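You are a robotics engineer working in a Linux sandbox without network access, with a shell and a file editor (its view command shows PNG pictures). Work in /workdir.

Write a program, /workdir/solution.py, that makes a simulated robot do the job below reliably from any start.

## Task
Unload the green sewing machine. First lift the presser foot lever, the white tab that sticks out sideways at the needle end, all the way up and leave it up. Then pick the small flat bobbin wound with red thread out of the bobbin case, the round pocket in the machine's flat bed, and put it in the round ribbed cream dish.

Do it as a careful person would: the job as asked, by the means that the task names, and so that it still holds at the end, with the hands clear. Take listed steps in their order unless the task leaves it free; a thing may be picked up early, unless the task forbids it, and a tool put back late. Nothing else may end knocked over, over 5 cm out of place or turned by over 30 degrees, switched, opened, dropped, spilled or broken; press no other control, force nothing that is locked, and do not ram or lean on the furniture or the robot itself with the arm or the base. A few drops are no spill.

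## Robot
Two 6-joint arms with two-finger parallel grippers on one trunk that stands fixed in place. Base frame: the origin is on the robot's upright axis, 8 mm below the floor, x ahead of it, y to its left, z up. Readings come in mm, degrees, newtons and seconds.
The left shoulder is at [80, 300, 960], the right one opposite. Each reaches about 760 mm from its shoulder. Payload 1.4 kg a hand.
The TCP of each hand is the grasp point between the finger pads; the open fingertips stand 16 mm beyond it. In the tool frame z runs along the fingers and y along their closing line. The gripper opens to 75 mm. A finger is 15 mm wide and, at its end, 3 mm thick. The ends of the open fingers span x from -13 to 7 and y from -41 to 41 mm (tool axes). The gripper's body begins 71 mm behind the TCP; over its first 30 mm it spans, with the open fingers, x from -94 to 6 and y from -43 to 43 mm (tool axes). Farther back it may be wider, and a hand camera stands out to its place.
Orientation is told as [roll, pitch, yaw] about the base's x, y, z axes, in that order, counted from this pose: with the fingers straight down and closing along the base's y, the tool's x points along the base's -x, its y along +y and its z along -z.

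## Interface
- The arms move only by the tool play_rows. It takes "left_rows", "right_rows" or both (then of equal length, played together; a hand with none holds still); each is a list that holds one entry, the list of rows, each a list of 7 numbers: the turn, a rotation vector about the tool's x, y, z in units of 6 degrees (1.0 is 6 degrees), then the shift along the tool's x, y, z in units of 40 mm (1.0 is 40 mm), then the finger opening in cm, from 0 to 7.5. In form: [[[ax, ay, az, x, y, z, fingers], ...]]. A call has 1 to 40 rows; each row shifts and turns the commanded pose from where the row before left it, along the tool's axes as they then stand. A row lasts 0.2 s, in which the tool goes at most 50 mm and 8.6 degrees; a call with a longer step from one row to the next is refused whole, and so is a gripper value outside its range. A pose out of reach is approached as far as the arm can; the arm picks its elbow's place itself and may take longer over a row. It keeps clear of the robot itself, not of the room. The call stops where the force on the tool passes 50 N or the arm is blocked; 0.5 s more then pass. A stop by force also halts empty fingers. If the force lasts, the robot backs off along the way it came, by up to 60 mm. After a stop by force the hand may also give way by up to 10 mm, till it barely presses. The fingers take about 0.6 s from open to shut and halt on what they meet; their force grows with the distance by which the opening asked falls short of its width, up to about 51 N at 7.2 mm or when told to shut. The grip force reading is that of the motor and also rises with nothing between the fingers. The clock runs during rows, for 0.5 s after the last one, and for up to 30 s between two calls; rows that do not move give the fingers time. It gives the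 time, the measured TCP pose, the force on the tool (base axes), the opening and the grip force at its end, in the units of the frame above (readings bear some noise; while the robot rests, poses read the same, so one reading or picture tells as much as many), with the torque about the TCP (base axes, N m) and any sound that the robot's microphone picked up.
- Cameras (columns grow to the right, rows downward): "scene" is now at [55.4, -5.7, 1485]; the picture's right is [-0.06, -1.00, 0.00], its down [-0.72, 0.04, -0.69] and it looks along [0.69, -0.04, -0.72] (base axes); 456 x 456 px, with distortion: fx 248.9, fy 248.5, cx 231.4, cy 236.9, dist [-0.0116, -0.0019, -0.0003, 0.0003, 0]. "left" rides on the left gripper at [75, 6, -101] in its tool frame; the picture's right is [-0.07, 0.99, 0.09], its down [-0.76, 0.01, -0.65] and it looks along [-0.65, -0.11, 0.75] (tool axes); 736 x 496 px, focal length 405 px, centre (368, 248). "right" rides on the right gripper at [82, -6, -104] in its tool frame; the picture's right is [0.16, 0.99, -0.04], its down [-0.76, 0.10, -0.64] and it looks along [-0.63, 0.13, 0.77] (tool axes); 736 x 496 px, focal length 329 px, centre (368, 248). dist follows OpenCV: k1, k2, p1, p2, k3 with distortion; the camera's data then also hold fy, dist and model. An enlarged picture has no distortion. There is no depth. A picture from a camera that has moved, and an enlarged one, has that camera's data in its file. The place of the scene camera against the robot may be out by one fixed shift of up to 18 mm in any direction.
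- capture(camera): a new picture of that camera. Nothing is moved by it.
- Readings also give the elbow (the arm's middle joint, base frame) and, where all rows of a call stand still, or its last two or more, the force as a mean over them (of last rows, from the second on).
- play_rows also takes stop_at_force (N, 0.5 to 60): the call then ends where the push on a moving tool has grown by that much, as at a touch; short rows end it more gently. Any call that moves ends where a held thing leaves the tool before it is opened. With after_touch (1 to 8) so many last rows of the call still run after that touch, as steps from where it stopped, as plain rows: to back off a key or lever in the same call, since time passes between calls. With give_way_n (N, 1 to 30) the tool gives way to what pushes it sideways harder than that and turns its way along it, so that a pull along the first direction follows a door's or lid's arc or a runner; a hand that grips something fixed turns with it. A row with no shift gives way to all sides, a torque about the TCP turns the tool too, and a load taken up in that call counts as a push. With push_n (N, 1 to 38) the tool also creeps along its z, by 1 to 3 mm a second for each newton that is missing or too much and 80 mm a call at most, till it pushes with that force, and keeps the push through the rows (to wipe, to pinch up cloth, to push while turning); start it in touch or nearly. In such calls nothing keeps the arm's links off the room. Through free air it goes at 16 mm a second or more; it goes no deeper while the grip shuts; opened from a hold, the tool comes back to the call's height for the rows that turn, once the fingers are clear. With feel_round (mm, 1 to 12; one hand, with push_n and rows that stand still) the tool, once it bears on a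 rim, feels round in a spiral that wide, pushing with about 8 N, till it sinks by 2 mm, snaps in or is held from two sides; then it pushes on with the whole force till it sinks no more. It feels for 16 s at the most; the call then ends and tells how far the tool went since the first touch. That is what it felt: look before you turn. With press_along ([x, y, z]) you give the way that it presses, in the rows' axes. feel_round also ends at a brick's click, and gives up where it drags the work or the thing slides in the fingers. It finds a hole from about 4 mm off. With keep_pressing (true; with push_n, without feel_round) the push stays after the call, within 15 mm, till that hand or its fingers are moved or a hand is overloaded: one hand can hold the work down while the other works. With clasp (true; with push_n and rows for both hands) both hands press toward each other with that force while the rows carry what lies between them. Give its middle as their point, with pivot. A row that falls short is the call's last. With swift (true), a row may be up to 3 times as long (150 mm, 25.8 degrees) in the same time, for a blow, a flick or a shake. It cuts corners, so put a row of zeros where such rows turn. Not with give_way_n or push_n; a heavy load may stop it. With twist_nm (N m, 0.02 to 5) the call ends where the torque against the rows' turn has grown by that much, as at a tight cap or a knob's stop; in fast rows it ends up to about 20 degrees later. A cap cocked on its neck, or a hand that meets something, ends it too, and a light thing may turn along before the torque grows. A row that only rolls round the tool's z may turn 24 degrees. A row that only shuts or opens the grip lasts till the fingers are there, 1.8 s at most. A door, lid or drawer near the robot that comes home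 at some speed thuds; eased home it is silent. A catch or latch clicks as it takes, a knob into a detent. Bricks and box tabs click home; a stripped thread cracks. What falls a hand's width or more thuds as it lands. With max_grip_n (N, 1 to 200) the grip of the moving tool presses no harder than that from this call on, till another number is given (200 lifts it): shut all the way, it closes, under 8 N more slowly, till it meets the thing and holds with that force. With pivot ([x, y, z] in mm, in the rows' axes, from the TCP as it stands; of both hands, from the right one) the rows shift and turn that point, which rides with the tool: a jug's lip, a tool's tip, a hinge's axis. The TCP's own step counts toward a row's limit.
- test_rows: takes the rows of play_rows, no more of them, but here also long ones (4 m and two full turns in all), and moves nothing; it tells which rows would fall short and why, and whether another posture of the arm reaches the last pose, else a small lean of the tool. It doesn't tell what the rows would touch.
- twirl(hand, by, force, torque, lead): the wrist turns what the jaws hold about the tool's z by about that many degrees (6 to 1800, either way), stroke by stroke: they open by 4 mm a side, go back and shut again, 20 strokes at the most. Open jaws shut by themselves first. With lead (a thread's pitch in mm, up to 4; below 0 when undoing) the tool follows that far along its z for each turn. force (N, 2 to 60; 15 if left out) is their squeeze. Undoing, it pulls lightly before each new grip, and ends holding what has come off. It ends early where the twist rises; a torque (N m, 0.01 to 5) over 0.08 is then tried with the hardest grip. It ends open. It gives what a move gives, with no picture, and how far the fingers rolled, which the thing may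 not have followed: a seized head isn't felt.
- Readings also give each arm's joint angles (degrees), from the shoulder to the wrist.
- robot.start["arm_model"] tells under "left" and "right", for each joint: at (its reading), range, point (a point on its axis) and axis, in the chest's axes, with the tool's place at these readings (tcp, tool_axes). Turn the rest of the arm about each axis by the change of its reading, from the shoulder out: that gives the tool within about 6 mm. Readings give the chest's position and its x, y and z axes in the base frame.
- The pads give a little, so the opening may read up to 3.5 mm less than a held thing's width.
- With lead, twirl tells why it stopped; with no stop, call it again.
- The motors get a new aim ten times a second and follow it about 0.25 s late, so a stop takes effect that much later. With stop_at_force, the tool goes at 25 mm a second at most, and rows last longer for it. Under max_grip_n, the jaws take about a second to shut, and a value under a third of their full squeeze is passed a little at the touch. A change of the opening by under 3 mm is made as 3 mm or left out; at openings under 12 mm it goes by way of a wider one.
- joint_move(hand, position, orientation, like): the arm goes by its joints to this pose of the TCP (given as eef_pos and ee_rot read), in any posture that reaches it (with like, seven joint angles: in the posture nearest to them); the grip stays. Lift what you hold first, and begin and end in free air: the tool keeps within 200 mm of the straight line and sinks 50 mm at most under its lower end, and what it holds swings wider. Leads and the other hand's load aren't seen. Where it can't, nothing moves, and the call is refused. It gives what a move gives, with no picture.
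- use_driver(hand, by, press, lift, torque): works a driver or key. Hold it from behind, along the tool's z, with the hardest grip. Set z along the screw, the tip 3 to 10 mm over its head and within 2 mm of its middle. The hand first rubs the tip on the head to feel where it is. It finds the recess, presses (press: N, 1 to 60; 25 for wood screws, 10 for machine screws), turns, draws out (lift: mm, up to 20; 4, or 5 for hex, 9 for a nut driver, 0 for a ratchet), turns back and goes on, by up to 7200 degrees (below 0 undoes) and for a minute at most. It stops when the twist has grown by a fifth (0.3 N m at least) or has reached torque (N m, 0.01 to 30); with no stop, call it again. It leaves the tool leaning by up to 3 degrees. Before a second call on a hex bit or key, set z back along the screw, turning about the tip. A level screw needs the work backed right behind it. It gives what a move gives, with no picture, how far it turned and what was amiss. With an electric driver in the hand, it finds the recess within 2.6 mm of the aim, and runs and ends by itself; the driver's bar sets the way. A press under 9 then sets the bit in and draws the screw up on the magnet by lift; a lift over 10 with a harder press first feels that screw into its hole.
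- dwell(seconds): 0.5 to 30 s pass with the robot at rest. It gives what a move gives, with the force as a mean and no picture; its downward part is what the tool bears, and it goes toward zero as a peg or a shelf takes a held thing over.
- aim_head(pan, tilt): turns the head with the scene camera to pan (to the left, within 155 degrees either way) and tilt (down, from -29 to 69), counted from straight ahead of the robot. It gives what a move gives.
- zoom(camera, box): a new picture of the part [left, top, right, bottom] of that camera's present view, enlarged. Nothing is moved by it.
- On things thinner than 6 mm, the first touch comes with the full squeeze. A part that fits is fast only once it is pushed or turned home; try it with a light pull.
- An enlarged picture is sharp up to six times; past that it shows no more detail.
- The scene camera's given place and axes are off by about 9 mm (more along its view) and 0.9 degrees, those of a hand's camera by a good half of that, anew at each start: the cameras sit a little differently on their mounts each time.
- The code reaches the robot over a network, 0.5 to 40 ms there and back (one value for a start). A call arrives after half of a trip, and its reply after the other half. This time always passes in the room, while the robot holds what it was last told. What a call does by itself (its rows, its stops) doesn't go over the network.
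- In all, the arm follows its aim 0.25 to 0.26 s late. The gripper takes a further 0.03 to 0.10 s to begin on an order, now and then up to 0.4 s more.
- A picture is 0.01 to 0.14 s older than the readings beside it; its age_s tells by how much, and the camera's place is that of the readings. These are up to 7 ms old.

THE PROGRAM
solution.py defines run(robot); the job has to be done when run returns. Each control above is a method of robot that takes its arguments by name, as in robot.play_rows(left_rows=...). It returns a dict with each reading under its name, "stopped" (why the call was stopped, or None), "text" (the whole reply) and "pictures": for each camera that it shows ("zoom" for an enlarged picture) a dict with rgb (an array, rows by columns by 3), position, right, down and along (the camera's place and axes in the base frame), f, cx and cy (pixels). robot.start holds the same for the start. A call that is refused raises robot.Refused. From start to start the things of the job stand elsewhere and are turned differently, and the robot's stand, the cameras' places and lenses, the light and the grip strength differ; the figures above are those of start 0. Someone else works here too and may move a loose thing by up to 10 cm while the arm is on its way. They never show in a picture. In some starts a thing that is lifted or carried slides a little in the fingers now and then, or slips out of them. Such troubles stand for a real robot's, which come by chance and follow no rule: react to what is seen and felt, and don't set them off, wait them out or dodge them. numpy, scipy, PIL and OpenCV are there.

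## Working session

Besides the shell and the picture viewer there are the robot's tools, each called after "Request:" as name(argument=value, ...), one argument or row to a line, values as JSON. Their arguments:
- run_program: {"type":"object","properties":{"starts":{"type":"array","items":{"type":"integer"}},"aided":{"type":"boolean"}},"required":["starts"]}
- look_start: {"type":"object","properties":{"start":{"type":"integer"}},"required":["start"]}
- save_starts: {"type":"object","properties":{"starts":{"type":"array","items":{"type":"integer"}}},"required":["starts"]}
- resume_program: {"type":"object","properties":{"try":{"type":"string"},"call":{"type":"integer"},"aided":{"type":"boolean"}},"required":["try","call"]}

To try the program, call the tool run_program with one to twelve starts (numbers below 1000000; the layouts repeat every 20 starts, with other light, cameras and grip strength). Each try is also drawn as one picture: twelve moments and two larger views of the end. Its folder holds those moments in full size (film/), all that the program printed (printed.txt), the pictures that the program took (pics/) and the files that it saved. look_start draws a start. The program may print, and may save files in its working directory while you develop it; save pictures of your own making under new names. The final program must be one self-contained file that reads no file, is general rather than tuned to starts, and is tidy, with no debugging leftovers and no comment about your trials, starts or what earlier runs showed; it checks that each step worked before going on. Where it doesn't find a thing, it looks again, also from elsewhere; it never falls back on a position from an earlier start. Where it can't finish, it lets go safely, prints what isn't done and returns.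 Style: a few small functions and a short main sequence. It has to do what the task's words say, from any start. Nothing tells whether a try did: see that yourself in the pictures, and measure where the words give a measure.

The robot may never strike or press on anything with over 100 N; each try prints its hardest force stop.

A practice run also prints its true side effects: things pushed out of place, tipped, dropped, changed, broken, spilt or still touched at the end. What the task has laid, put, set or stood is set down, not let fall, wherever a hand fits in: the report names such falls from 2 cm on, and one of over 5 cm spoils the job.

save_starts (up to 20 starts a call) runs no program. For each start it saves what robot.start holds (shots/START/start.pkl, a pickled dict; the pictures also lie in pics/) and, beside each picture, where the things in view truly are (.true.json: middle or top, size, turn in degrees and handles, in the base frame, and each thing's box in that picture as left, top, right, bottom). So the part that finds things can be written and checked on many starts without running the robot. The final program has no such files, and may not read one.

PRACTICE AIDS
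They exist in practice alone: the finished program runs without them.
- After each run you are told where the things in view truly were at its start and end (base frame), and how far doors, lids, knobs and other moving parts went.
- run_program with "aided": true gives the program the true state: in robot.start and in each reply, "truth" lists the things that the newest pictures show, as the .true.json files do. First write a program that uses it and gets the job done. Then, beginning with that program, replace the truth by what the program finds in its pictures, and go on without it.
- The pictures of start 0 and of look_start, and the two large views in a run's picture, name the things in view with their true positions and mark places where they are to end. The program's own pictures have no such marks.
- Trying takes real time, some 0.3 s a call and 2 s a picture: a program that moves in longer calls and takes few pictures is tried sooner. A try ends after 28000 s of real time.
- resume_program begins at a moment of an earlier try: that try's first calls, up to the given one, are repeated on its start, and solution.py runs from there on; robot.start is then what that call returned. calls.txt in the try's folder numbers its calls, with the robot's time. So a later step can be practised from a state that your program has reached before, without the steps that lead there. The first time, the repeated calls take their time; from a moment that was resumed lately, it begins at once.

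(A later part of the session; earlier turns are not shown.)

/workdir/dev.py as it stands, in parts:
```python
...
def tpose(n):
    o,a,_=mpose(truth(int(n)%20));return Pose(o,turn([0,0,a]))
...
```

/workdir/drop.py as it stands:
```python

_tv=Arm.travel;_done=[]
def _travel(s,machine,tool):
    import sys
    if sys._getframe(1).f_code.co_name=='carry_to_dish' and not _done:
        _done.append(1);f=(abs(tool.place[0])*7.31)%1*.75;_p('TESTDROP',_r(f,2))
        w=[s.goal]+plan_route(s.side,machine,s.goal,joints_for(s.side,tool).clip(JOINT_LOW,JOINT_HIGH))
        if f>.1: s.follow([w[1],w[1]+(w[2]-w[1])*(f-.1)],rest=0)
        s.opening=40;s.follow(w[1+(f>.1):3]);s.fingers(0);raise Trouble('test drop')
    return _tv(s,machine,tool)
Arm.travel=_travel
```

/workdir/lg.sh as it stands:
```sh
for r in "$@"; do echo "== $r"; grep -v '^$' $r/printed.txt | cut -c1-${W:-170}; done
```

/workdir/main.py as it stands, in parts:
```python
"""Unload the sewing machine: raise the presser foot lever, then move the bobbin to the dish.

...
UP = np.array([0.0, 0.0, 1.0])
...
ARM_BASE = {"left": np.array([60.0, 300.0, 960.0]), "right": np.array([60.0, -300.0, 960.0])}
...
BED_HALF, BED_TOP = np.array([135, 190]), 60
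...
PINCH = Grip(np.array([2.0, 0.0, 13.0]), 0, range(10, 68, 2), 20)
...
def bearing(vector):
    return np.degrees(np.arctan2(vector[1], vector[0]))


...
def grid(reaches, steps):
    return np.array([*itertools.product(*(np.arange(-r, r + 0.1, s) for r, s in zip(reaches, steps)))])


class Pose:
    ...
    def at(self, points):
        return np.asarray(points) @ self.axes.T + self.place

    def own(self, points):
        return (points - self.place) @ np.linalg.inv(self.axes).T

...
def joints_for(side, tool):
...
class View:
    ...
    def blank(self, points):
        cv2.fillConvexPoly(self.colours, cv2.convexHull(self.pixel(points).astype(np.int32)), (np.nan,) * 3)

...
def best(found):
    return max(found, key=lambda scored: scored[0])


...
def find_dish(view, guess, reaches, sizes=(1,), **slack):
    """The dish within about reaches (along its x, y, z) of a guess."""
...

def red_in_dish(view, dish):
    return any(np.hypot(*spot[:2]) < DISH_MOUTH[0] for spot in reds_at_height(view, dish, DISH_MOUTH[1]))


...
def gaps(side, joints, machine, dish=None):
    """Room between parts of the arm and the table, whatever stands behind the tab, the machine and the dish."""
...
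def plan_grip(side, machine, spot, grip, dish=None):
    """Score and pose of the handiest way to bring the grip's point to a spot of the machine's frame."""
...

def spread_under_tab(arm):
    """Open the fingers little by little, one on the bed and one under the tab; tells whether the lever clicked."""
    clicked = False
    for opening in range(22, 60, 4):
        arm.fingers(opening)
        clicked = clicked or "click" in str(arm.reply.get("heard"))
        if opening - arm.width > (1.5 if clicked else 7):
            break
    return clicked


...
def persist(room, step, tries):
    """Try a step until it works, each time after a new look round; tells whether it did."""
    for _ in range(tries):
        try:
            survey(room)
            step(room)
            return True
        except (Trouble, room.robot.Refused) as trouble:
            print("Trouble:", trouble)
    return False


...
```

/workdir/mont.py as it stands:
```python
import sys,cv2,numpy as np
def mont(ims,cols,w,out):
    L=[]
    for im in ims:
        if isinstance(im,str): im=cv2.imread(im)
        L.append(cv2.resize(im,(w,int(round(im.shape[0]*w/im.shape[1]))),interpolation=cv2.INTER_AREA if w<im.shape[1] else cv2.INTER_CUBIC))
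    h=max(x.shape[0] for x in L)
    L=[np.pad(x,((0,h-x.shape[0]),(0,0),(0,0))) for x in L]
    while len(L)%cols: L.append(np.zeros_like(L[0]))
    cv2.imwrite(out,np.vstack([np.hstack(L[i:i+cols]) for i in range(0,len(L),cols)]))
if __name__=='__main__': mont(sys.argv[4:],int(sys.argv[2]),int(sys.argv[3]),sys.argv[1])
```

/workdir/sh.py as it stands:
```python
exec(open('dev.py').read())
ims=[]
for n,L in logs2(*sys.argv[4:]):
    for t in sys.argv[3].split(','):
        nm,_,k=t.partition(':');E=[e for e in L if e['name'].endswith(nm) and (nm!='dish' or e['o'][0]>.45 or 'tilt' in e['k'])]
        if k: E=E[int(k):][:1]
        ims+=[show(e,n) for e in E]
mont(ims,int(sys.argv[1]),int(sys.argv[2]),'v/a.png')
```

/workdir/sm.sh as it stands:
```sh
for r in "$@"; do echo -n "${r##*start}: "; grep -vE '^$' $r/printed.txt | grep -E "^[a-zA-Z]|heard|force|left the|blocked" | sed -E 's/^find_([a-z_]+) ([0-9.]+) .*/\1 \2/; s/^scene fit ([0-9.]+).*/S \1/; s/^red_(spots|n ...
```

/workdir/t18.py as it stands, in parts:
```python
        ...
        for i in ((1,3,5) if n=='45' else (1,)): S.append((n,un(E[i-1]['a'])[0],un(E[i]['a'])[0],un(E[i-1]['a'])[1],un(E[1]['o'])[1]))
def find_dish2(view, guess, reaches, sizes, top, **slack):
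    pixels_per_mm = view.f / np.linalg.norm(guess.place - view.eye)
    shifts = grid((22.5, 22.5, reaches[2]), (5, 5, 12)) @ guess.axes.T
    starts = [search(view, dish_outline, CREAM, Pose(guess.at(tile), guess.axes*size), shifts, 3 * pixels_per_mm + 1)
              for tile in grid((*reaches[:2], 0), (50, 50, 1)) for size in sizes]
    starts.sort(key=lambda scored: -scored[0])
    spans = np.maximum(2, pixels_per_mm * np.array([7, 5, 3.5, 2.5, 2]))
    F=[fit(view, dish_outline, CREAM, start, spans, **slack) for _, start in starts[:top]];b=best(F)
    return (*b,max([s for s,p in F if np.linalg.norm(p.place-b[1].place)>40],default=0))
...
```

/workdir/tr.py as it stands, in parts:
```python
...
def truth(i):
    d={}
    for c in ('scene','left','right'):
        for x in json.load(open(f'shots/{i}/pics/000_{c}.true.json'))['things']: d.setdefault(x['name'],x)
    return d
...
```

```bash
cd /workdir; cat > t21.py <<'E'
exec(open('dev.py').read())
def yl(M,T):
    z=T.axes[:,2]@M.axes;return int(bearing(z)),int(round(np.degrees(np.arccos(-z[2]))))
for i in (0,2,4,6,7,12,14,16,19):
    M=tpose(i);d=truth(i);r=d['ramekin'];D=Pose(M.own(np.r_[r['centre'][:2],M.place[2]]),np.eye(3));o=f'{i:2}'
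    for spot in ((-147,20,6),(-152,20,6),(-165,80,6),D.place+(0,-57,6),D.place+(57,0,6)):
        s,T,side=best((*plan_grip(sd,M,np.array(spot),PINCH,D),sd) for sd in ARM_BASE)
        s2,T2,side2=best((*plan_grip(sd,M,np.array(spot),PINCH._replace(shunned=[T.axes]),D),sd) for sd in ARM_BASE)
        g=gaps(side,joints_for(side,T),M,D);g2=gaps(side2,joints_for(side2,T2),M,D)
        o+=f' | {side[0]}{yl(M,T)} g{int(g.min())}@{g.argmin()} {side2[0]}{yl(M,T2)} g{int(g2.min())}'.replace(', ',',')
    print(o)
E
python t21.py; sed -i 's/^def find_dish2/def _x(): pass\ndef find_dish2/' t18.py; cat > t22.py <<'E'
src=open('t18.py').read();exec(src[:src.index('def _x')])
for seed in range(3):
    rng=np.random.default_rng(seed);A=[];W=[]
    for n,w,z,g,o in S:
        m=Pose(g.at([160,-100,0]),g.axes);d=Pose(m.at([-250,100,0])+np.r_[rng.uniform(-25,25,2),0],m.axes)
        for v,re in ((w,(150,500,0)),(z,(25,25,0))):
            v.blank(m.at(grid((*BED_HALF, 0), (*2 * BED_HALF, 1)) + BED_TOP * UP))
            s,d=find_dish(v,Pose(d.place,m.axes),re,sizes=(0.95, 1.05), shift=(30, 30, 1), stretch=7);(W if v is w else A).append(int(s*100)*(1 if np.linalg.norm(d.place-o.place)<5 else -1))
    print(sorted(W)[:5],sorted(A)[:5])
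E
python t22.py
```

```text
 0 | r(8,40) g4@6 r(8,40) g4 | r(13,38) g5@0 r(-18,28) g5 | r(7,26) g5@0 r(31,26) g1 | r(78,34) g5@0 r(86,34) g5 | r(66,30) g1@0 l(-55,44) g0
 2 | l(-16,30) g1@0 l(-16,30) g1 | l(-21,28) g4@0 l(-17,28) g5 | l(-162,10) g5@0 l(-18,24) g5 | l(-27,30) g0@0 l(-163,16) g2 | l(-165,18) g5@6 l(-73,24) g2
 4 | r(-4,42) g5@0 r(7,42) g5 | r(-4,40) g5@0 r(19,40) g5 | r(31,36) g5@0 r(-16,28) g5 | r(-18,24) g2@0 r(-86,10) g5 | r(-56,40) g0@6 r(47,40) g-3
 6 | l(-28,46) g-1@0 l(-32,44) g-3 | l(-33,44) g1@0 l(-33,44) g1 | l(-22,36) g5@0 l(-22,36) g5 | l(-90,10) g5@0 l(-22,26) g1 | l(-159,28) g3@6 l(-71,26) g2
 7 | r(-7,46) g5@0 r(-7,46) g5 | r(-11,44) g5@0 r(-11,44) g5 | r(-23,30) g5@0 r(12,38) g5 | r(-18,24) g2@0 r(-2,18) g2 | r(-70,26) g2@6 r(-58,38) g0
12 | l(-13,46) g-7@2 l(-13,46) g-7 | l(-17,44) g-7@2 l(-9,48) g-7 | l(-46,38) g1@6 l(-50,36) g2 | l(-26,36) g1@0 l(-26,34) g0 | l(-55,40) g0@6 l(-55,40) g0
14 | r(0,42) g5@0 r(7,42) g5 | r(0,40) g5@0 r(-16,40) g5 | r(-23,26) g2@2 r(0,28) g0 | r(-14,22) g2@0 r(53,40) g-1 | r(-55,38) g0@6 r(48,42) g-2
16 | l(-17,42) g1@0 l(-17,42) g1 | l(-18,40) g5@0 l(-18,40) g5 | l(-164,10) g5@0 l(-36,28) g5 | r(-27,38) g1@0 r(-27,38) g1 | r(-56,44) g0@6 l(-169,18) g5
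19 | r(0,42) g5@0 r(-7,42) g5 | r(0,40) g5@0 r(20,40) g5 | r(10,34) g5@0 r(42,38) g5 | r(78,34) g5@0 r(94,34) g5 | l(-67,30) g1@6 r(61,36) g0
[78, 82, 88, 90, 91] [82, 82, 82, 84, 88]
[78, 80, 92, 92, 93] [80, 81, 83, 84, 88]
[75, 78, 89, 92, 93] [80, 83, 83, 84, 88]
```

```bash
cd /workdir; cat main.py dbg.py drop.py > solution.py
```

```text
(no output)
```

Request:
run_program(
  starts=[45,56,62,100,103,107,110,114],
)

```text
start 45: the program ran to its end; ended at 129 s after 91 calls; force stops 0; side effects: none; picture: runs/015_start45/film.png
truly, at the start (base frame, mm): presser foot lever middle [713.0, 9.0, 884.0], slid to 13.2 (shut 0.0, open 13.0); wound bobbin middle [720.0, -165.0, 844.0], turned 134.0 degrees; ramekin middle [439.0, -99.0, 806.0], turned -154.0 degrees; book middle [463.0, 488.0, 775.0], turned -48.0 degrees; book middle [462.0, 489.0, 738.0], turned -46.0 degrees; book middle [463.0, 488.0, 710.0], turned -48.0 degrees; book middle [461.0, 490.0, 680.0], turned -46.0 degrees; stiff leather strap middle [502.0, 50.0, 785.0], turned -65.0 degrees; potted money plant middle [673.0, 287.0, 909.0], turned 5.0 degrees; sewing machine switch middle [797.0, -306.0, 802.0], slid to -0.0 (shut 0.0, open 22.0); needle bar middle [724.0, -32.0, 897.0], slid to -0.0 (shut 0.0, open 19.0); sewing run key middle [754.0, -105.0, 1004.0], slid to -0.0 (shut 0.0, open 3.0)
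truly, at the end (base frame, mm): presser foot lever middle [716.0, 10.0, 897.0], slid to 0.0 (shut 0.0, open 13.0); wound bobbin middle [438.0, -103.0, 798.0], turned 80.0 degrees; ramekin middle [439.0, -99.0, 806.0], turned -154.0 degrees; book middle [463.0, 488.0, 775.0], turned -48.0 degrees; book middle [462.0, 489.0, 738.0], turned -46.0 degrees; book middle [463.0, 488.0, 710.0], turned -48.0 degrees; book middle [461.0, 490.0, 680.0], turned -46.0 degrees; book middle [217.0, 690.0, 764.0], turned -46.0 degrees; book middle [197.0, 731.0, 776.0], turned -46.0 degrees; stiff leather strap middle [502.0, 50.0, 785.0], turned -65.0 degrees
truly, parts that move: presser foot lever slides from 0 (shut) to 13 (open) mm: 13.2 at the start, 0 to 13.2 on the way, 0 at the end; sewing machine switch slides from 0 (shut) to 22 (open) mm: -0 at the start, -0 to -0 on the way, -0 at the end; needle bar slides from 0 (shut) to 19 (open) mm: -0 at the start, -0 to -0 on the way, -0 at the end; sewing run key slides from 0 (shut) to 3 (open) mm: -0 at the start, -0 to -0 on the way, -0 at the end; stitch length dial turns from 0 (shut) to 120 (open) degrees: 0 at the start, 0 to 0 on the way, 0 at the end; hand wheel turns from 0 (shut) to 360 (open) degrees: -0 at the start, -0 to -0 on the way, -0 at the end; left craft sideboard door turns from 0 (shut) to 100 (open) degrees: 11.4 at the start, 11.4 to 11.4 on the way, 11.4 at the end

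start 56: the program ran to its end; ended at 132 s after 86 calls; force stops 0; side effects: none; picture: runs/015_start56/film.png
truly, at the start (base frame, mm): presser foot lever middle [418.0, 462.0, 870.0], slid to 13.2 (shut 0.0, open 13.0); wound bobbin middle [548.0, 347.0, 830.0], turned 180.0 degrees; ramekin middle [407.0, 197.0, 795.0], turned 105.0 degrees; needle bar middle [455.0, 443.0, 884.0], slid to -0.0 (shut 0.0, open 19.0); stiff leather strap middle [271.0, 359.0, 771.0], turned -10.0 degrees; sewing machine middle [559.0, 447.0, 906.0], turned 0.0 degrees; potted money plant middle [264.0, 603.0, 895.0], turned 39.0 degrees; sewing machine switch middle [703.0, 306.0, 788.0], slid to -0.0 (shut 0.0, open 22.0); hand wheel middle [761.0, 467.0, 975.0], turned to -0.0 degrees (shut 0.0, open 360.0)
truly, at the end (base frame, mm): presser foot lever middle [418.0, 462.0, 883.0], slid to 0.0 (shut 0.0, open 13.0); wound bobbin middle [400.0, 191.0, 785.0], turned 49.0 degrees; ramekin middle [407.0, 197.0, 795.0], turned 105.0 degrees; stiff leather strap middle [271.0, 359.0, 771.0], turned -10.0 degrees; potted money plant middle [264.0, 603.0, 895.0], turned 39.0 degrees; sewing run key middle [528.0, 414.0, 990.0], slid to -0.0 (shut 0.0, open 3.0); sewing machine middle [559.0, 447.0, 906.0], turned 0.0 degrees; book middle [-102.0, 612.0, 756.0], turned -1.0 degrees
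truly, parts that move: presser foot lever slides from 0 (shut) to 13 (open) mm: 13.2 at the start, 0 to 13.2 on the way, 0 at the end; needle bar slides from 0 (shut) to 19 (open) mm: -0 at the start, -0 to -0 on the way, -0 at the end; sewing machine switch slides from 0 (shut) to 22 (open) mm: -0 at the start, -0 to -0 on the way, -0 at the end; hand wheel turns from 0 (shut) to 360 (open) degrees: -0 at the start, -0 to -0 on the way, -0 at the end; sewing run key slides from 0 (shut) to 3 (open) mm: -0 at the start, -0 to -0 on the way, -0 at the end; stitch length dial turns from 0 (shut) to 120 (open) degrees: 0 at the start, 0 to 0 on the way, 0 at the end; bobbin winder switch slides from 0 (shut) to 22 (open) mm: 0 at the start, 0 to 0 on the way, 0 at the end; left craft sideboard door turns from 0 (shut) to 100 (open) degrees: 19.7 at the start, 19.7 to 19.7 on the way, 19.7 at the end

start 62: the program ran to its end; ended at 127 s after 77 calls; force stops 0; side effects: none; picture: runs/015_start62/film.png
truly, at the start (base frame, mm): presser foot lever middle [456.0, 456.0, 873.0], slid to 13.2 (shut 0.0, open 13.0); wound bobbin middle [580.0, 334.0, 833.0], turned 177.0 degrees; ramekin middle [516.0, 189.0, 797.0], turned 12.0 degrees; stiff leather strap middle [289.0, 371.0, 775.0], turned -50.0 degrees; sewing machine middle [596.0, 433.0, 909.0], turned -3.0 degrees; potted money plant middle [266.0, 612.0, 898.0], turned -3.0 degrees; sewing machine switch middle [732.0, 283.0, 791.0], slid to -0.0 (shut 0.0, open 22.0)
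truly, at the end (base frame, mm): presser foot lever middle [457.0, 457.0, 886.0], slid to 0.0 (shut 0.0, open 13.0); wound bobbin middle [516.0, 191.0, 787.0], turned -167.0 degrees; ramekin middle [516.0, 189.0, 797.0], turned 12.0 degrees; stiff leather strap middle [289.0, 371.0, 775.0], turned -50.0 degrees; potted money plant middle [266.0, 612.0, 898.0], turned -3.0 degrees; sewing machine middle [596.0, 433.0, 909.0], turned -4.0 degrees; book middle [-54.0, 636.0, 754.0], turned -5.0 degrees; book middle [-55.0, 636.0, 720.0], turned -3.0 degrees
truly, parts that move: presser foot lever slides from 0 (shut) to 13 (open) mm: 13.2 at the start, -0 to 13.2 on the way, 0 at the end; sewing machine switch slides from 0 (shut) to 22 (open) mm: -0 at the start, -0 to -0 on the way, -0 at the end; sewing run key slides from 0 (shut) to 3 (open) mm: -0 at the start, -0 to -0 on the way, -0 at the end; needle bar slides from 0 (shut) to 19 (open) mm: -0 at the start, -0 to -0 on the way, -0 at the end; stitch length dial turns from 0 (shut) to 120 (open) degrees: 0 at the start, 0 to 0 on the way, 0 at the end; bobbin winder switch slides from 0 (shut) to 22 (open) mm: 0 at the start, 0 to 0 on the way, 0 at the end; hand wheel turns from 0 (shut) to 360 (open) degrees: -0 at the start, -0 to -0 on the way, -0 at the end; left craft sideboard door turns from 0 (shut) to 100 (open) degrees: 18.2 at the start, 18.2 to 18.2 on the way, 18.2 at the end

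start 100: the program ran to its end; ended at 177 s after 105 calls; force stops 0; side effects: none; picture: runs/015_start100/film.png
truly, at the start (base frame, mm): presser foot lever middle [781.0, -22.0, 888.0], slid to 13.2 (shut 0.0, open 13.0); ramekin middle [530.0, -101.0, 811.0], turned 142.0 degrees; empty bobbin middle [549.0, -473.0, 794.0], turned -88.0 degrees; sewing machine switch middle [636.0, -314.0, 806.0], slid to -0.0 (shut 0.0, open 22.0); full bobbin middle [551.0, -523.0, 794.0], turned -88.0 degrees; thread spool middle [630.0, -504.0, 810.0], turned -88.0 degrees; stiff leather strap middle [660.0, 144.0, 789.0], turned -63.0 degrees; stitch length dial middle [733.0, -305.0, 913.0], turned to 0.0 degrees (shut 0.0, open 120.0); thread spool middle [632.0, -549.0, 810.0], turned -88.0 degrees; sewing run key middle [737.0, -135.0, 1008.0], slid to -0.0 (shut 0.0, open 3.0); sewing machine middle [772.0, -164.0, 924.0], turned -88.0 degrees; hand wheel middle [800.0, -365.0, 993.0], turned to -0.0 degrees (shut 0.0, open 360.0)
truly, at the end (base frame, mm): presser foot lever middle [783.0, -22.0, 901.0], slid to 0.0 (shut 0.0, open 13.0); wound bobbin middle [526.0, -101.0, 802.0], turned 52.0 degrees; ramekin middle [530.0, -101.0, 811.0], turned 142.0 degrees; empty bobbin middle [549.0, -473.0, 794.0], turned -88.0 degrees; full bobbin middle [551.0, -523.0, 794.0], turned -88.0 degrees; thread spool middle [628.0, -459.0, 810.0], turned -88.0 degrees; thread spool middle [630.0, -504.0, 810.0], turned -88.0 degrees; thread spool middle [632.0, -549.0, 810.0], turned -88.0 degrees
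truly, parts that move: presser foot lever slides from 0 (shut) to 13 (open) mm: 13.2 at the start, 0 to 13.2 on the way, 0 at the end; sewing machine switch slides from 0 (shut) to 22 (open) mm: -0 at the start, -0 to -0 on the way, -0 at the end; stitch length dial turns from 0 (shut) to 120 (open) degrees: 0 at the start, 0 to 0 on the way, 0 at the end; sewing run key slides from 0 (shut) to 3 (open) mm: -0 at the start, -0 to -0 on the way, -0 at the end; hand wheel turns from 0 (shut) to 360 (open) degrees: -0 at the start, -0 to -0 on the way, -0 at the end; needle bar slides from 0 (shut) to 19 (open) mm: -0 at the start, -0 to -0 on the way, -0 at the end; bobbin winder switch slides from 0 (shut) to 22 (open) mm: 0 at the start, 0 to 0 on the way, 0 at the end; left craft sideboard door turns from 0 (shut) to 100 (open) degrees: 0 at the start, 0 to 0 on the way, 0 at the end

start 103: the program ran to its end; ended at 127 s after 81 calls; force stops 0; side effects: none; picture: runs/015_start103/film.png
truly, at the start (base frame, mm): presser foot lever middle [779.0, 2.0, 888.0], slid to 13.2 (shut 0.0, open 13.0); wound bobbin middle [660.0, -125.0, 848.0], turned 88.0 degrees; ramekin middle [526.0, -46.0, 810.0], turned -4.0 degrees; empty bobbin middle [516.0, -431.0, 793.0], turned -92.0 degrees; sewing machine switch middle [614.0, -279.0, 805.0], slid to -0.0 (shut 0.0, open 22.0); full bobbin middle [514.0, -481.0, 793.0], turned -92.0 degrees; thread spool middle [594.0, -468.0, 810.0], turned -92.0 degrees; thread spool middle [593.0, -513.0, 810.0], turned -92.0 degrees; stitch length dial middle [712.0, -277.0, 912.0], turned to 0.0 degrees (shut 0.0, open 120.0); stiff leather strap middle [681.0, 179.0, 789.0], turned -146.0 degrees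; hand wheel middle [774.0, -341.0, 992.0], turned to -0.0 degrees (shut 0.0, open 360.0); sewing machine middle [760.0, -139.0, 923.0], turned -92.0 degrees; sewing run key middle [727.0, -107.0, 1007.0], slid to -0.0 (shut 0.0, open 3.0); top craft sideboard drawer middle [618.0, -594.0, 655.0], slid to 0.0 (shut 0.0, open 359.0); craft paint pot middle [587.0, -204.0, 498.0], turned -138.0 degrees
truly, at the end (base frame, mm): presser foot lever middle [781.0, 1.0, 901.0], slid to 0.0 (shut 0.0, open 13.0); wound bobbin middle [529.0, -40.0, 801.0], turned 133.0 degrees; ramekin middle [526.0, -46.0, 810.0], turned -4.0 degrees; empty bobbin middle [516.0, -431.0, 793.0], turned -92.0 degrees; full bobbin middle [514.0, -481.0, 793.0], turned -92.0 degrees; thread spool middle [596.0, -424.0, 810.0], turned -92.0 degrees; thread spool middle [594.0, -468.0, 810.0], turned -92.0 degrees; thread spool middle [593.0, -513.0, 810.0], turned -92.0 degrees
truly, parts that move: presser foot lever slides from 0 (shut) to 13 (open) mm: 13.2 at the start, 0 to 13.2 on the way, 0 at the end; sewing machine switch slides from 0 (shut) to 22 (open) mm: -0 at the start, -0 to -0 on the way, -0 at the end; stitch length dial turns from 0 (shut) to 120 (open) degrees: 0 at the start, 0 to 0 on the way, 0 at the end; hand wheel turns from 0 (shut) to 360 (open) degrees: -0 at the start, -0 to -0 on the way, 0 at the end; sewing run key slides from 0 (shut) to 3 (open) mm: -0 at the start, -0 to -0 on the way, -0 at the end; top craft sideboard drawer slides from 0 (shut) to 359 (open) mm: 0 at the start, 0 to 0 on the way, 0 at the end; needle bar slides from 0 (shut) to 19 (open) mm: -0 at the start, -0 to -0 on the way, -0 at the end; bobbin winder switch slides from 0 (shut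) to 22 (open) mm: 0 at the start, 0 to 0 on the way, 0 at the end

start 107: the program ran to its end; ended at 250 s after 169 calls; force stops 0; side effects: none; picture: runs/015_start107/film.png
truly, at the start (base frame, mm): presser foot lever middle [729.0, 25.0, 884.0], slid to 13.2 (shut 0.0, open 13.0); ramekin middle [558.0, -185.0, 805.0], turned 160.0 degrees; book middle [455.0, 492.0, 772.0], turned -45.0 degrees; book middle [454.0, 492.0, 735.0], turned -43.0 degrees; stiff leather strap middle [486.0, 97.0, 785.0], turned -38.0 degrees; book middle [455.0, 492.0, 708.0], turned -45.0 degrees; book middle [333.0, 567.0, 1051.0], turned -44.0 degrees; book middle [453.0, 493.0, 679.0], turned -43.0 degrees; potted money plant middle [648.0, 224.0, 909.0], turned -55.0 degrees
truly, at the end (base frame, mm): presser foot lever middle [729.0, 25.0, 897.0], slid to 0.0 (shut 0.0, open 13.0); ramekin middle [558.0, -185.0, 805.0], turned 160.0 degrees; book middle [333.0, 567.0, 1051.0], turned -44.0 degrees; book middle [455.0, 492.0, 772.0], turned -45.0 degrees; book middle [454.0, 492.0, 735.0], turned -43.0 degrees; book middle [455.0, 492.0, 708.0], turned -45.0 degrees; book middle [453.0, 493.0, 679.0], turned -43.0 degrees; book middle [199.0, 681.0, 764.0], turned -44.0 degrees; book middle [177.0, 720.0, 776.0], turned -44.0 degrees; stiff leather strap middle [486.0, 97.0, 785.0], turned -38.0 degrees; potted money plant middle [648.0, 224.0, 909.0], turned -55.0 degrees
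truly, parts that move: presser foot lever slides from 0 (shut) to 13 (open) mm: 13.2 at the start, 0 to 13.2 on the way, 0 at the end; sewing run key slides from 0 (shut) to 3 (open) mm: -0 at the start, -0 to -0 on the way, -0 at the end; stitch length dial turns from 0 (shut) to 120 (open) degrees: 0 at the start, 0 to 0 on the way, 0 at the end; hand wheel turns from 0 (shut) to 360 (open) degrees: -0 at the start, -0 to -0 on the way, -0 at the end; needle bar slides from 0 (shut) to 19 (open) mm: -0 at the start, -0 to -0 on the way, -0 at the end; sewing machine switch slides from 0 (shut) to 22 (open) mm: -0 at the start, -0 to -0 on the way, -0 at the end; bobbin winder switch slides from 0 (shut) to 22 (open) mm: 0 at the start, 0 to 0 on the way, 0 at the end

start 110: the program ran to its end; ended at 286 s after 181 calls; force stops 0; side effects: none; picture: runs/015_start110/film.png
truly, at the start (base frame, mm): presser foot lever middle [530.0, 464.0, 887.0], slid to 13.2 (shut 0.0, open 13.0); ramekin middle [514.0, 204.0, 810.0], turned -20.0 degrees; stiff leather strap middle [340.0, 349.0, 788.0], turned 9.0 degrees; potted money plant middle [363.0, 573.0, 912.0], turned 47.0 degrees; sewing machine middle [670.0, 440.0, 923.0], turned -4.0 degrees; stitch length dial middle [806.0, 386.0, 912.0], turned to 0.0 degrees (shut 0.0, open 120.0)
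truly, at the end (base frame, mm): 
truly, parts that move: presser foot lever slides from 0 (shut) to 13 (open) mm: 13.2 at the start, -0 to 13.2 on the way, 0 at the end; stitch length dial turns from 0 (shut) to 120 (open) degrees: 0 at the start, 0 to 0 on the way, 0 at the end; sewing run key slides from 0 (shut) to 3 (open) mm: -0 at the start, -0 to -0 on the way, -0 at the end; needle bar slides from 0 (shut) to 19 (open) mm: -0 at the start, -0 to -0 on the way, -0 at the end; bobbin winder switch slides from 0 (shut) to 22 (open) mm: 0 at the start, 0 to 0 on the way, 0 at the end; sewing machine switch slides from 0 (shut) to 22 (open) mm: -0 at the start, -0 to -0 on the way, -0 at the end; hand wheel turns from 0 (shut) to 360 (open) degrees: -0 at the start, -0 to -0 on the way, -0 at the end; left craft sideboard door turns from 0 (shut) to 100 (open) degrees: 11.7 at the start, 11.7 to 11.7 on the way, 11.7 at the end

start 114: the program ran to its end; ended at 128 s after 85 calls; force stops 0; side effects: none; picture: runs/015_start114/film.png
truly, at the start (base frame, mm): presser foot lever middle [704.0, 103.0, 874.0], slid to 13.2 (shut 0.0, open 13.0); wound bobbin middle [705.0, -71.0, 834.0], turned 132.0 degrees; ramekin middle [532.0, -62.0, 799.0], turned 127.0 degrees; stiff leather strap middle [519.0, 190.0, 775.0], turned -99.0 degrees; potted money plant middle [694.0, 329.0, 899.0], turned -73.0 degrees; book middle [470.0, 591.0, 764.0], turned -50.0 degrees; book middle [470.0, 592.0, 727.0], turned -48.0 degrees; book middle [470.0, 591.0, 698.0], turned -50.0 degrees; book middle [469.0, 592.0, 669.0], turned -48.0 degrees; sewing machine switch middle [778.0, -214.0, 792.0], slid to -0.0 (shut 0.0, open 22.0)
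truly, at the end (base frame, mm): presser foot lever middle [706.0, 105.0, 887.0], slid to 0.0 (shut 0.0, open 13.0); wound bobbin middle [531.0, -65.0, 789.0], turned 176.0 degrees; ramekin middle [532.0, -62.0, 799.0], turned 127.0 degrees; book middle [470.0, 591.0, 764.0], turned -50.0 degrees; stiff leather strap middle [519.0, 190.0, 775.0], turned -99.0 degrees; book middle [470.0, 592.0, 727.0], turned -48.0 degrees; book middle [470.0, 591.0, 698.0], turned -50.0 degrees; book middle [469.0, 592.0, 669.0], turned -48.0 degrees; potted money plant middle [694.0, 329.0, 899.0], turned -73.0 degrees
truly, parts that move: presser foot lever slides from 0 (shut) to 13 (open) mm: 13.2 at the start, 0 to 13.2 on the way, 0 at the end; sewing machine switch slides from 0 (shut) to 22 (open) mm: -0 at the start, -0 to -0 on the way, -0 at the end; needle bar slides from 0 (shut) to 19 (open) mm: -0 at the start, -0 to -0 on the way, -0 at the end; sewing run key slides from 0 (shut) to 3 (open) mm: -0 at the start, -0 to -0 on the way, -0 at the end; stitch length dial turns from 0 (shut) to 120 (open) degrees: 0 at the start, 0 to 0 on the way, 0 at the end; hand wheel turns from 0 (shut) to 360 (open) degrees: -0 at the start, -0 to -0 on the way, 0 at the end; bobbin winder switch slides from 0 (shut) to 22 (open) mm: 0 at the start, 0 to 0 on the way, 0 at the end; left craft sideboard door turns from 0 (shut) to 100 (open) degrees: 0 at the start, 0 to 0 on the way, 0 at the end
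```

```bash
cd /workdir; sh sm.sh runs/015_start* | sed 's/red_in_dish/rid/g; s/Trouble: /T:/g; s/the bobbin/tb/g' | cut -c1-1100; grep -E "red_spots|TESTDROP|_travel/carry" runs/015_start107/printed.txt | head -14;  grep -E "red_spots|TESTDROP|_travel/carry" runs/015_start110/printed.txt | head -14
```

```text
100: S.91 f.95 m.9 m.87 m.8 lever_rise -1.0 T:the lever is not all the way up S.9 f.68 m.81 m.89 #41 w38.0  heard:click m.75 lever_rise 12.5 S.9 m.88 b.79 b.85 TESTDROP.08 T:test drop S.91 rid.0 m.88 b.78 b.85 d.94 d.89 d.94 rid 1.0 
103: S.93 f.52 m.8 m.82 #20 w38.0  heard:click m.86 lever_rise 12.5 S.94 f.92 m.78 b.77 b.85 TESTDROP.26 T:test drop S.92 rid.0 m.81 b.7 b.81 d.92 d.75 d.81 rid 1.0 
107: S.85 f.83 m.81 m.81 #17 w29.6  heard:click m.78 lever_rise 12.0 S.84 f 1.0 m.68 b.85 b.47 T:tb is not in the fingers S.83 rid.0 m.7 b.85 b.44 TESTDROP.57 T:test drop S.84 rid.0 rid.0 rid.0 m.8 d.93 rid.0 m.83 d.83 rid.0 m.79 d.18 T:tb was not found S.83 rid.0 rid.0 rid.0 m.82 d.9 rid.0 m.83 d.83 rid.0 m.79 d.18 T:tb was not found S.85 rid.0 rid.0 rid.0 m.78 d.87 rid.0 m.83 d.94 rid.0 m.79 d.15 T:tb was not found S.84 rid.0 rid.0 rid.0 m.81 d.81 rid.0 m.84 d.84 rid.0 m.78 d.18 T:tb was not found S.83 rid.0 rid.0 rid.0 m.81 d.7 rid.0 m.82 d.93 rid.0 m.79 d.15 T:tb was not found S.84 rid.0 rid.0 rid.0 m.79 d.8 rid.0 m.84 d.88 rid.0 m.78 d.18 T:tb was not found Not done: the lever is up, but tb is not in the dish. 
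110: S.8 f.57 m.53 T:the needle end was not found S.8 f.57 m.94 m.85 #29 w32.8  heard:click m.91 lever_rise 12.0 S.81 f.9 m.74 b.72 b.79 T:tb is not in the fingers S.82 rid.0 m.84 b.74 b.85 T:tb is not in the fingers S.82 rid.0 m.82 b.68 b.85 TESTDROP.67 #106 w40.4  heard:thud T:test drop S.8 rid.0 m.91 b.53 b.0 T:tb was not found S.8 rid.0 m.96 b.0 T:tb was not found S.79 rid.0 m.8 b.57 b.09 T:tb was not found S.81 rid.0 m.96 b.11 T:tb was not found S.78 rid.0 m.84 b.43 b.59 T:tb is not in the fingers Not done: the lever is up, but tb is not in the dish. 
114: S.87 f.72 m.97 m.89 #19 w38.1  heard:click m.93 lever_rise 12.5 S.88 f.95 m.78 b.85 b.86 TESTDROP.1 T:test drop S.87 rid.0 m.83 b.79 b.84 d.85 d.77 d.82 rid 1.0 
45: S.9 f.71 m.75 m.74 #19 w38.1  heard:click m.75 lever_rise 11.5 S.85 f.71 m.74 b.85 b.85 TESTDROP.56 #51 w40.0  heard:thud T:test drop S.86 rid.0 f.91 m.82 b.74 b.74 d.8 d.76 d.76 rid 1.0 
56: S.68 f.83 m.92 m.83 #18 w34.6  heard:click m.89 lever_rise 12.0 S.7 f.96 m.84 b.64 b.64 TESTDROP.51 #49 w40.3  heard:thud T:test drop S.67 rid.0 m.59 b.73 b.81 d.78 d.79 d.71 rid 1.0 
62: S.71 f.89 m.93 m.85 #19 w37.2  heard:click m.94 lever_rise 12.0 S.74 m.87 b.68 b.67 TESTDROP.16 T:test drop S.75 rid.0 m.85 b.55 b.67 d.7 d.75 d.83 rid 1.0 
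red_spots [[-107.2,18.9,65.0]]
red_spots [[-107.0,19.0,65.0],[-237.0,-348.9,5.0]]
red_spots [[-104.8,17.6,65.0],[-236.4,-349.0,5.0]]
TESTDROP 0.57
  #64 97.0 r _travel/carry_to_dish [657.6,-173.8,893.5] e [-1.7,-0.0,-2.1] w 19.9 
  #65 99.1 r _travel/carry_to_dish [539.5,-192.7,901.2] e [-0.3,-0.4,-2.2] w 39.7 
red_spots []
red_spots []
red_spots [[-236.6,-349.1,5.0]]
red_spots [[-244.2,-406.7,5.0]]
red_spots [[-247.2,-453.3,5.0]]
red_spots [[-228.6,-345.8,5.0]]
red_spots []
red_spots []
red_spots [[-107.8,21.3,65.0],[-238.2,-334.7,5.0]]
red_spots [[-108.1,20.8,65.0],[71.2,-720.2,5.0],[45.6,-717.5,5.0]]
red_spots [[-106.8,21.9,65.0]]
red_spots [[-109.4,22.5,65.0],[60.3,-705.9,5.0]]
TESTDROP 0.67
  #105 151.6 l _travel/carry_to_dish [596.3,272.5,939.7] e [-1.1,-1.4,-1.9] w 18.5 
  #106 153.5 l _travel/carry_to_dish [510.5,228.0,936.3] e [-3.8,0.7,-3.1] w 40.4  heard:thud
red_spots [[-241.6,-319.9,5.0],[-189.8,135.3,5.0]]
red_spots [[-241.8,-320.1,5.0],[-190.5,135.4,5.0]]
red_spots [[-241.8,-320.9,5.0],[-190.3,135.1,5.0]]
red_spots [[-242.0,-320.3,5.0],[-190.4,135.7,5.0]]
red_spots [[-241.9,-320.3,5.0],[-190.4,135.4,5.0]]
```

```bash
cd /workdir; W=140 sh lg.sh runs/015_start100 | sed -n 4,48p | sed 's/spread_under_tab/sp/'; python sh.py 3 620 fingers:0,machine_near:1,lever_rise:0,fingers:1,machine_near:4,lever_rise:1 runs/015_start100
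```

```text
find_machine 0.97 [782.5,-185.1,778.0] up [0.0,-0.0] yaw 0.5 
scene fit 0.91 [782.6,-184.8,777.8]
  #7 16.6 r travel/_travel [720.9,-71.3,912.2] e [-1.6,-1.1,0.1] w 45.9 
find_fingers 0.95 [-7.9,-1.1,5.4] up [45.8,29.1] yaw -57.4 
find_machine_near 0.9 [784.5,-0.8,899.9] up [1.2,-2.3] yaw 2.7 
  #11 20.4 r line/reach [745.5,-30.4,888.2] e [-0.6,-1.7,0.2] w 0.0 
  #12 21.4 r reach/lift_lever [746.0,-27.6,887.8] e [-0.1,1.1,-0.2] w 0.0 
find_machine_near 0.87 [784.3,0.3,898.9] up [1.3,-2.3] yaw 2.5 
  #14 25.4 r line/reach [771.0,-9.9,875.2] e [0.4,-1.4,0.2] w 0.0 
  #15 26.6 r fingers/sp [770.4,-9.8,873.9] e [-0.2,-1.3,-1.1] w 22.1 
  #16 27.7 r fingers/sp [770.6,-9.9,870.1] e [0.0,-1.4,-4.9] w 25.7 
  #17 28.9 r fingers/sp [770.4,-9.6,870.9] e [-0.2,-1.1,-4.1] w 28.1 
  #18 34.6 r fingers/sp [770.9,-9.3,871.4] e [0.3,-0.8,-3.6] w 29.0 
  #19 40.4 r fingers/sp [770.8,-9.3,871.3] e [0.2,-0.8,-3.7] w 29.4 
  #20 41.7 r fingers/lift_lever [770.3,-9.6,869.4] e [-0.3,-1.1,-5.6] w 13.5 
  #21 45.2 r line/lift_lever [721.5,-44.0,900.2] e [-1.0,0.1,-0.9] w 13.5 
find_machine_near 0.8 [785.7,-1.3,900.1] up [1.2,-2.4] yaw 2.3 
lever_rise -1.0
Trouble: the lever is not all the way up
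  #23 53.7 r send_home/survey [243.4,-366.5,897.3] e [-0.6,0.5,-0.9] w 13.5 
find_machine 0.96 [770.9,-166.3,789.1] up [0.0,-0.0] yaw 0.6 
scene fit 0.9 [770.4,-165.9,789.7]
  #28 63.4 l travel/_travel [693.6,14.7,919.7] e [-1.6,0.7,-1.2] w 45.9 
find_fingers 0.68 [8.2,4.5,-9.5] up [53.8,-10.1] yaw -100.7 
find_machine_near 0.81 [782.1,0.0,908.8] up [-1.0,3.1] yaw 2.4 
  #32 67.0 l line/reach [732.7,6.3,895.3] e [-2.0,0.3,0.9] w 0.0 
  #33 68.0 l reach/lift_lever [735.0,6.0,893.8] e [0.3,0.0,-0.6] w 0.0 
find_machine_near 0.89 [782.1,5.4,907.9] up [-1.1,3.1] yaw 2.7 
  #35 71.7 l line/reach [771.9,1.6,884.6] e [-0.8,-2.2,1.0] w 0.0 
  #36 72.6 l reach/lift_lever [772.7,4.6,882.8] e [0.0,0.8,-0.8] w 0.0 
  #37 74.6 l fingers/sp [772.4,4.0,883.7] e [-0.3,0.2,0.1] w 21.8 
  #38 75.7 l fingers/sp [771.9,3.9,881.2] e [-0.8,0.1,-2.4] w 25.7 
  #39 76.7 l fingers/sp [772.0,4.0,881.6] e [-0.7,0.2,-2.0] w 27.1 
  #40 77.8 l fingers/sp [772.4,3.6,884.5] e [-0.3,-0.2,0.9] w 33.0 
  #41 79.0 l fingers/sp [772.9,3.2,887.5] e [0.2,-0.6,3.9] w 38.0  heard:click
  #42 79.9 l fingers/sp [773.1,3.5,888.0] e [0.4,-0.3,4.4] w 38.9 
  #43 81.2 l fingers/lift_lever [772.5,3.4,884.7] e [-0.2,-0.4,1.1] w 14.5 
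  #44 85.0 l line/lift_lever [705.3,17.9,904.8] e [-0.8,1.0,-1.2] w 14.5 
find_machine_near 0.75 [783.0,0.9,910.1] up [-1.1,3.1] yaw 2.2 
lever_rise 12.5
  #46 93.1 l send_home/survey [243.9,366.9,898.2] e [-0.1,-0.1,-0.0] w 14.5 
find_machine 0.97 [769.3,-166.3,797.7] up [0.0,-0.0] yaw 0.3 
scene fit 0.9 [768.0,-165.4,798.8]
red_spots [[-112.3,13.4,65.0]]
red_spots [[-112.3,13.6,65.0]]
```

View /workdir/v/a.png

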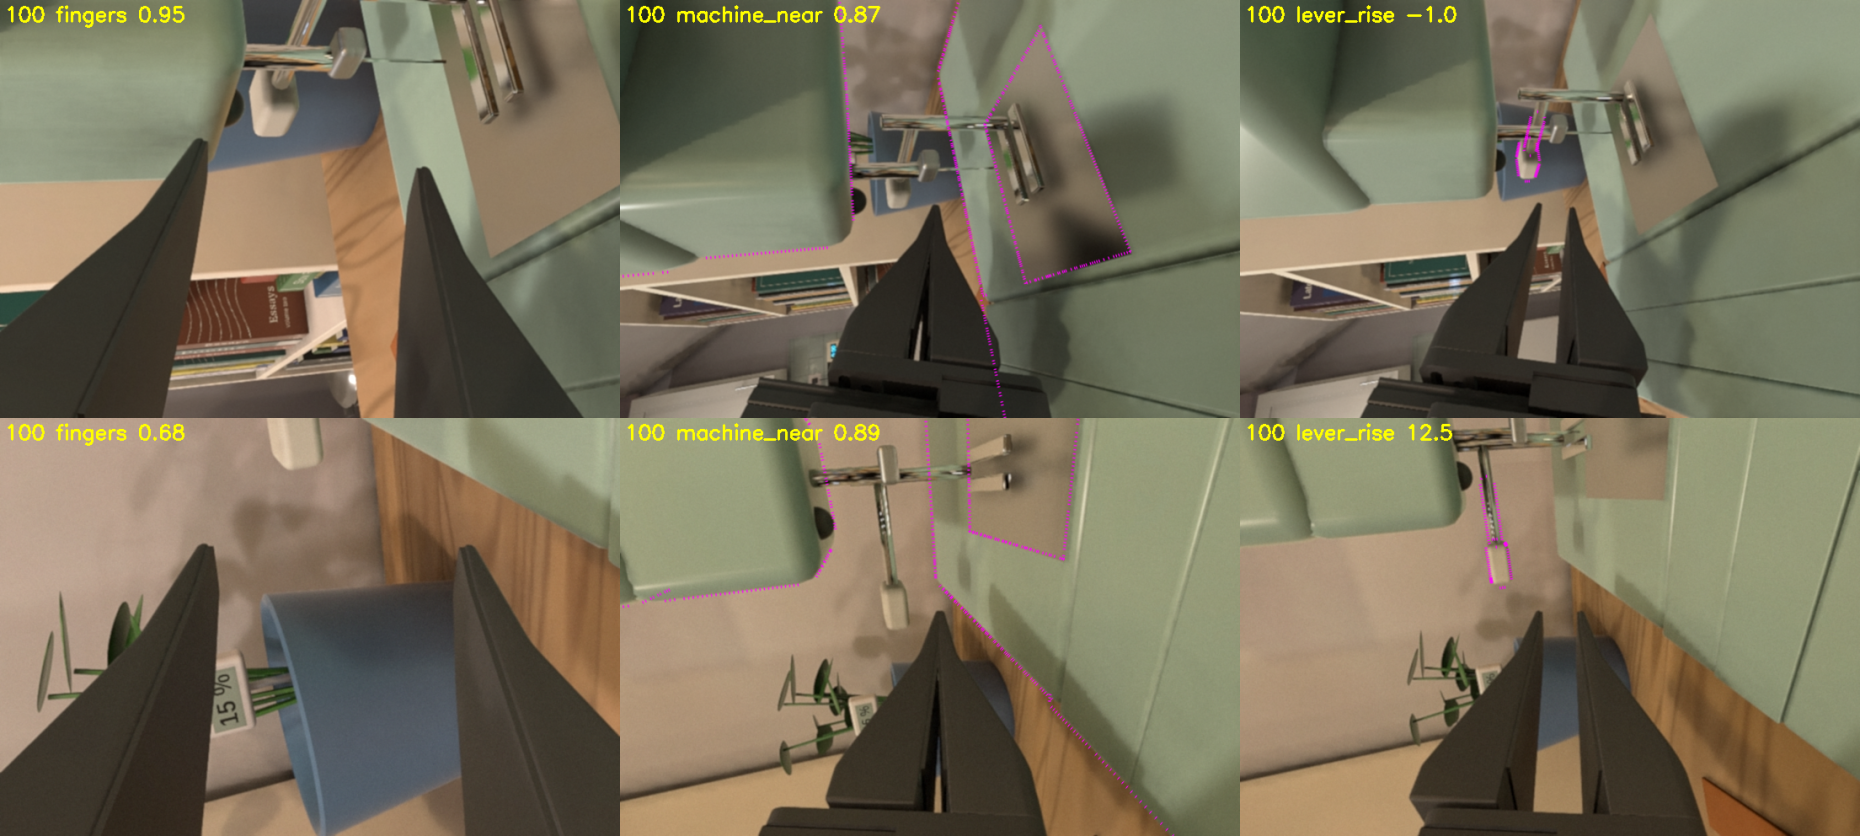

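```bash
cd /workdir; for n in 107 110; do W=130 sh lg.sh runs/015_start$n | awk '/lever_rise/{f=1} /TESTDROP/{f=0} f' | grep -vE "send_home|find_machine 0|scene|red_|lever"; done; python sh.py 4 465 bobbin:0,bobbin:1,bobbin:3,fingers:-1 runs/015_start107 runs/015_start110
```

```text
  #31 50.2 r travel/_travel [712.8,-175.7,893.6] e [-0.9,0.1,-0.2] w 39.5 
find_fingers 1.0 [0.2,0.3,-0.2] up [39.8,29.2] yaw -143.6 
find_machine_near 0.68 [750.4,-147.7,830.5] up [2.5,0.8] yaw 47.7 
find_bobbin 0.85 [748.7,-145.9,830.2] up [2.4,0.9] yaw 47.7 
  #37 55.2 r line/reach [741.1,-153.0,861.3] e [0.5,-0.9,0.8] w 39.5 
find_bobbin 0.47 [740.0,-160.9,842.0] up [2.5,0.7] yaw 47.7 
  #40 58.5 r line/reach [731.6,-167.9,862.3] e [-0.3,-0.8,-0.0] w 39.5 
  #41 60.2 r line/pick_bobbin [732.1,-167.6,851.2] e [0.2,-0.5,0.9] w 39.5 
  #42 61.4 r fingers/pick_bobbin [733.0,-167.7,851.9] e [1.1,-0.6,1.6] w 0.0 
  #43 63.3 r line/pick_bobbin [731.2,-169.1,881.7] e [-0.7,-2.0,-3.6] w 0.0 
Trouble: the bobbin is not in the fingers
  #51 80.3 r travel/_travel [691.6,-136.2,902.4] e [-2.5,0.3,-0.7] w 39.9 
find_machine_near 0.7 [739.0,-148.3,836.1] up [2.7,1.8] yaw 46.6 
find_bobbin 0.85 [752.2,-150.6,829.6] up [2.7,1.9] yaw 46.6 
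  #55 84.7 r line/reach [741.9,-150.1,860.8] e [-0.2,-1.2,0.9] w 39.9 
find_bobbin 0.44 [748.0,-159.3,840.2] up [2.7,1.8] yaw 46.6 
  #58 87.5 r line/reach [736.0,-159.0,856.1] e [-1.9,-1.3,-4.4] w 39.9 
  #59 88.4 r reach/pick_bobbin [740.3,-157.8,867.6] e [2.4,-0.1,7.1] w 39.9 
  #60 89.3 r reach/pick_bobbin [737.1,-157.9,859.2] e [-0.8,-0.2,-1.3] w 39.9 
  #61 91.1 r line/pick_bobbin [737.7,-157.5,851.4] e [-0.2,0.2,2.9] w 39.9 
  #62 92.6 r fingers/pick_bobbin [738.4,-157.1,850.8] e [0.5,0.6,2.3] w 18.9 
  #63 94.5 r line/pick_bobbin [737.3,-157.6,885.9] e [-0.6,0.1,2.4] w 18.9 
  #43 68.1 l travel/_travel [612.1,342.2,961.8] e [-1.9,-0.2,-4.7] w 39.8 
find_fingers 0.9 [-0.9,-0.7,1.4] up [28.2,2.5] yaw -175.7 
find_machine_near 0.74 [682.1,364.6,870.2] up [-7.2,-2.3] yaw 86.4 
find_bobbin 0.72 [685.2,364.9,868.6] up [-9.4,-1.8] yaw 86.7 
  #49 74.6 l line/reach [679.3,361.5,903.8] e [0.7,-2.0,1.9] w 39.8 
  #50 75.5 l reach/pick_bobbin [676.1,362.8,899.5] e [-2.5,-0.7,-2.4] w 39.8 
  #51 76.4 l reach/pick_bobbin [677.7,363.9,901.7] e [-0.9,0.4,-0.2] w 39.8 
find_bobbin 0.79 [675.1,365.8,865.1] up [-7.3,-2.2] yaw 86.4 
  #54 78.2 l line/reach [668.4,359.5,888.1] e [-0.1,-5.0,-0.3] w 39.8 
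  #55 79.1 l reach/pick_bobbin [667.8,366.5,887.9] e [-0.7,2.0,-0.5] w 39.8 
  #56 80.0 l reach/pick_bobbin [669.1,364.9,888.3] e [0.6,0.4,-0.1] w 39.8 
  #57 81.7 l line/pick_bobbin [670.0,363.2,882.9] e [1.5,-1.3,6.5] w 39.8 
  #58 82.8 l fingers/pick_bobbin [672.2,362.2,883.9] e [3.7,-2.3,7.5] w 0.0 
  #59 84.7 l line/pick_bobbin [668.1,364.4,911.1] e [-0.4,-0.1,-0.3] w 0.0 
Trouble: the bobbin is not in the fingers
  #67 101.0 l travel/_travel [643.9,335.7,958.3] e [2.6,-1.4,2.5] w 40.0 
find_machine_near 0.84 [683.0,358.6,874.6] up [-6.5,-2.0] yaw 87.2 
find_bobbin 0.74 [692.5,365.9,871.6] up [-6.5,-2.0] yaw 87.3 
  #71 105.3 l line/reach [689.4,358.0,910.1] e [3.3,-3.5,5.8] w 40.0 
  #72 106.2 l reach/pick_bobbin [683.5,361.7,897.8] e [-2.6,0.2,-6.5] w 40.0 
  #73 107.2 l reach/pick_bobbin [685.0,362.4,903.3] e [-1.1,0.9,-1.0] w 40.0 
  #74 108.1 l reach/pick_bobbin [687.1,362.2,903.6] e [1.0,0.7,-0.7] w 40.0 
find_bobbin 0.85 [686.0,368.8,868.6] up [-6.5,-2.1] yaw 87.3 
  #77 109.6 l line/reach [680.3,364.7,889.2] e [0.7,0.2,-2.1] w 40.0 
  #78 111.2 l line/pick_bobbin [680.0,362.9,884.8] e [0.4,-1.6,5.5] w 40.0 
  #79 112.3 l fingers/pick_bobbin [682.7,364.3,888.4] e [3.1,-0.2,9.1] w 0.0 
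  #80 114.2 l line/pick_bobbin [680.1,365.4,915.6] e [0.5,0.9,1.3] w 0.0 
Trouble: the bobbin is not in the fingers
  #88 131.6 l travel/_travel [659.1,361.4,953.6] e [-0.2,0.1,-0.8] w 40.0 
find_machine_near 0.82 [677.6,356.2,872.1] up [-7.1,-2.7] yaw 86.6 
find_bobbin 0.68 [687.3,363.9,869.2] up [-7.1,-2.5] yaw 86.6 
  #92 136.9 l line/reach [681.9,364.3,902.8] e [1.5,-0.1,0.4] w 40.0 
  #93 137.8 l reach/pick_bobbin [678.4,364.0,898.7] e [-2.0,-0.4,-3.7] w 40.0 
  #94 138.9 l reach/pick_bobbin [681.1,365.5,901.2] e [0.7,1.1,-1.2] w 40.0 
  #95 139.8 l reach/pick_bobbin [679.8,363.7,902.3] e [-0.6,-0.7,-0.1] w 40.0 
find_bobbin 0.85 [684.9,363.0,867.9] up [-7.2,-2.5] yaw 86.6 
  #98 141.2 l line/reach [677.9,362.4,886.8] e [-0.1,-1.1,-4.3] w 40.0 
  #99 142.1 l reach/pick_bobbin [678.4,363.0,894.5] e [0.4,-0.5,3.4] w 40.0 
  #100 143.0 l reach/pick_bobbin [679.3,364.3,892.2] e [1.3,0.8,1.1] w 40.0 
  #101 143.9 l reach/pick_bobbin [676.8,362.4,890.8] e [-1.2,-1.1,-0.3] w 40.0 
  #102 145.4 l line/pick_bobbin [680.4,361.9,884.2] e [2.4,-1.6,5.1] w 40.0 
  #103 146.5 l fingers/pick_bobbin [680.4,361.5,884.2] e [2.4,-2.0,5.1] w 18.5 
  #104 148.4 l line/pick_bobbin [677.8,363.6,913.6] e [-0.2,0.1,-0.5] w 18.5 
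```

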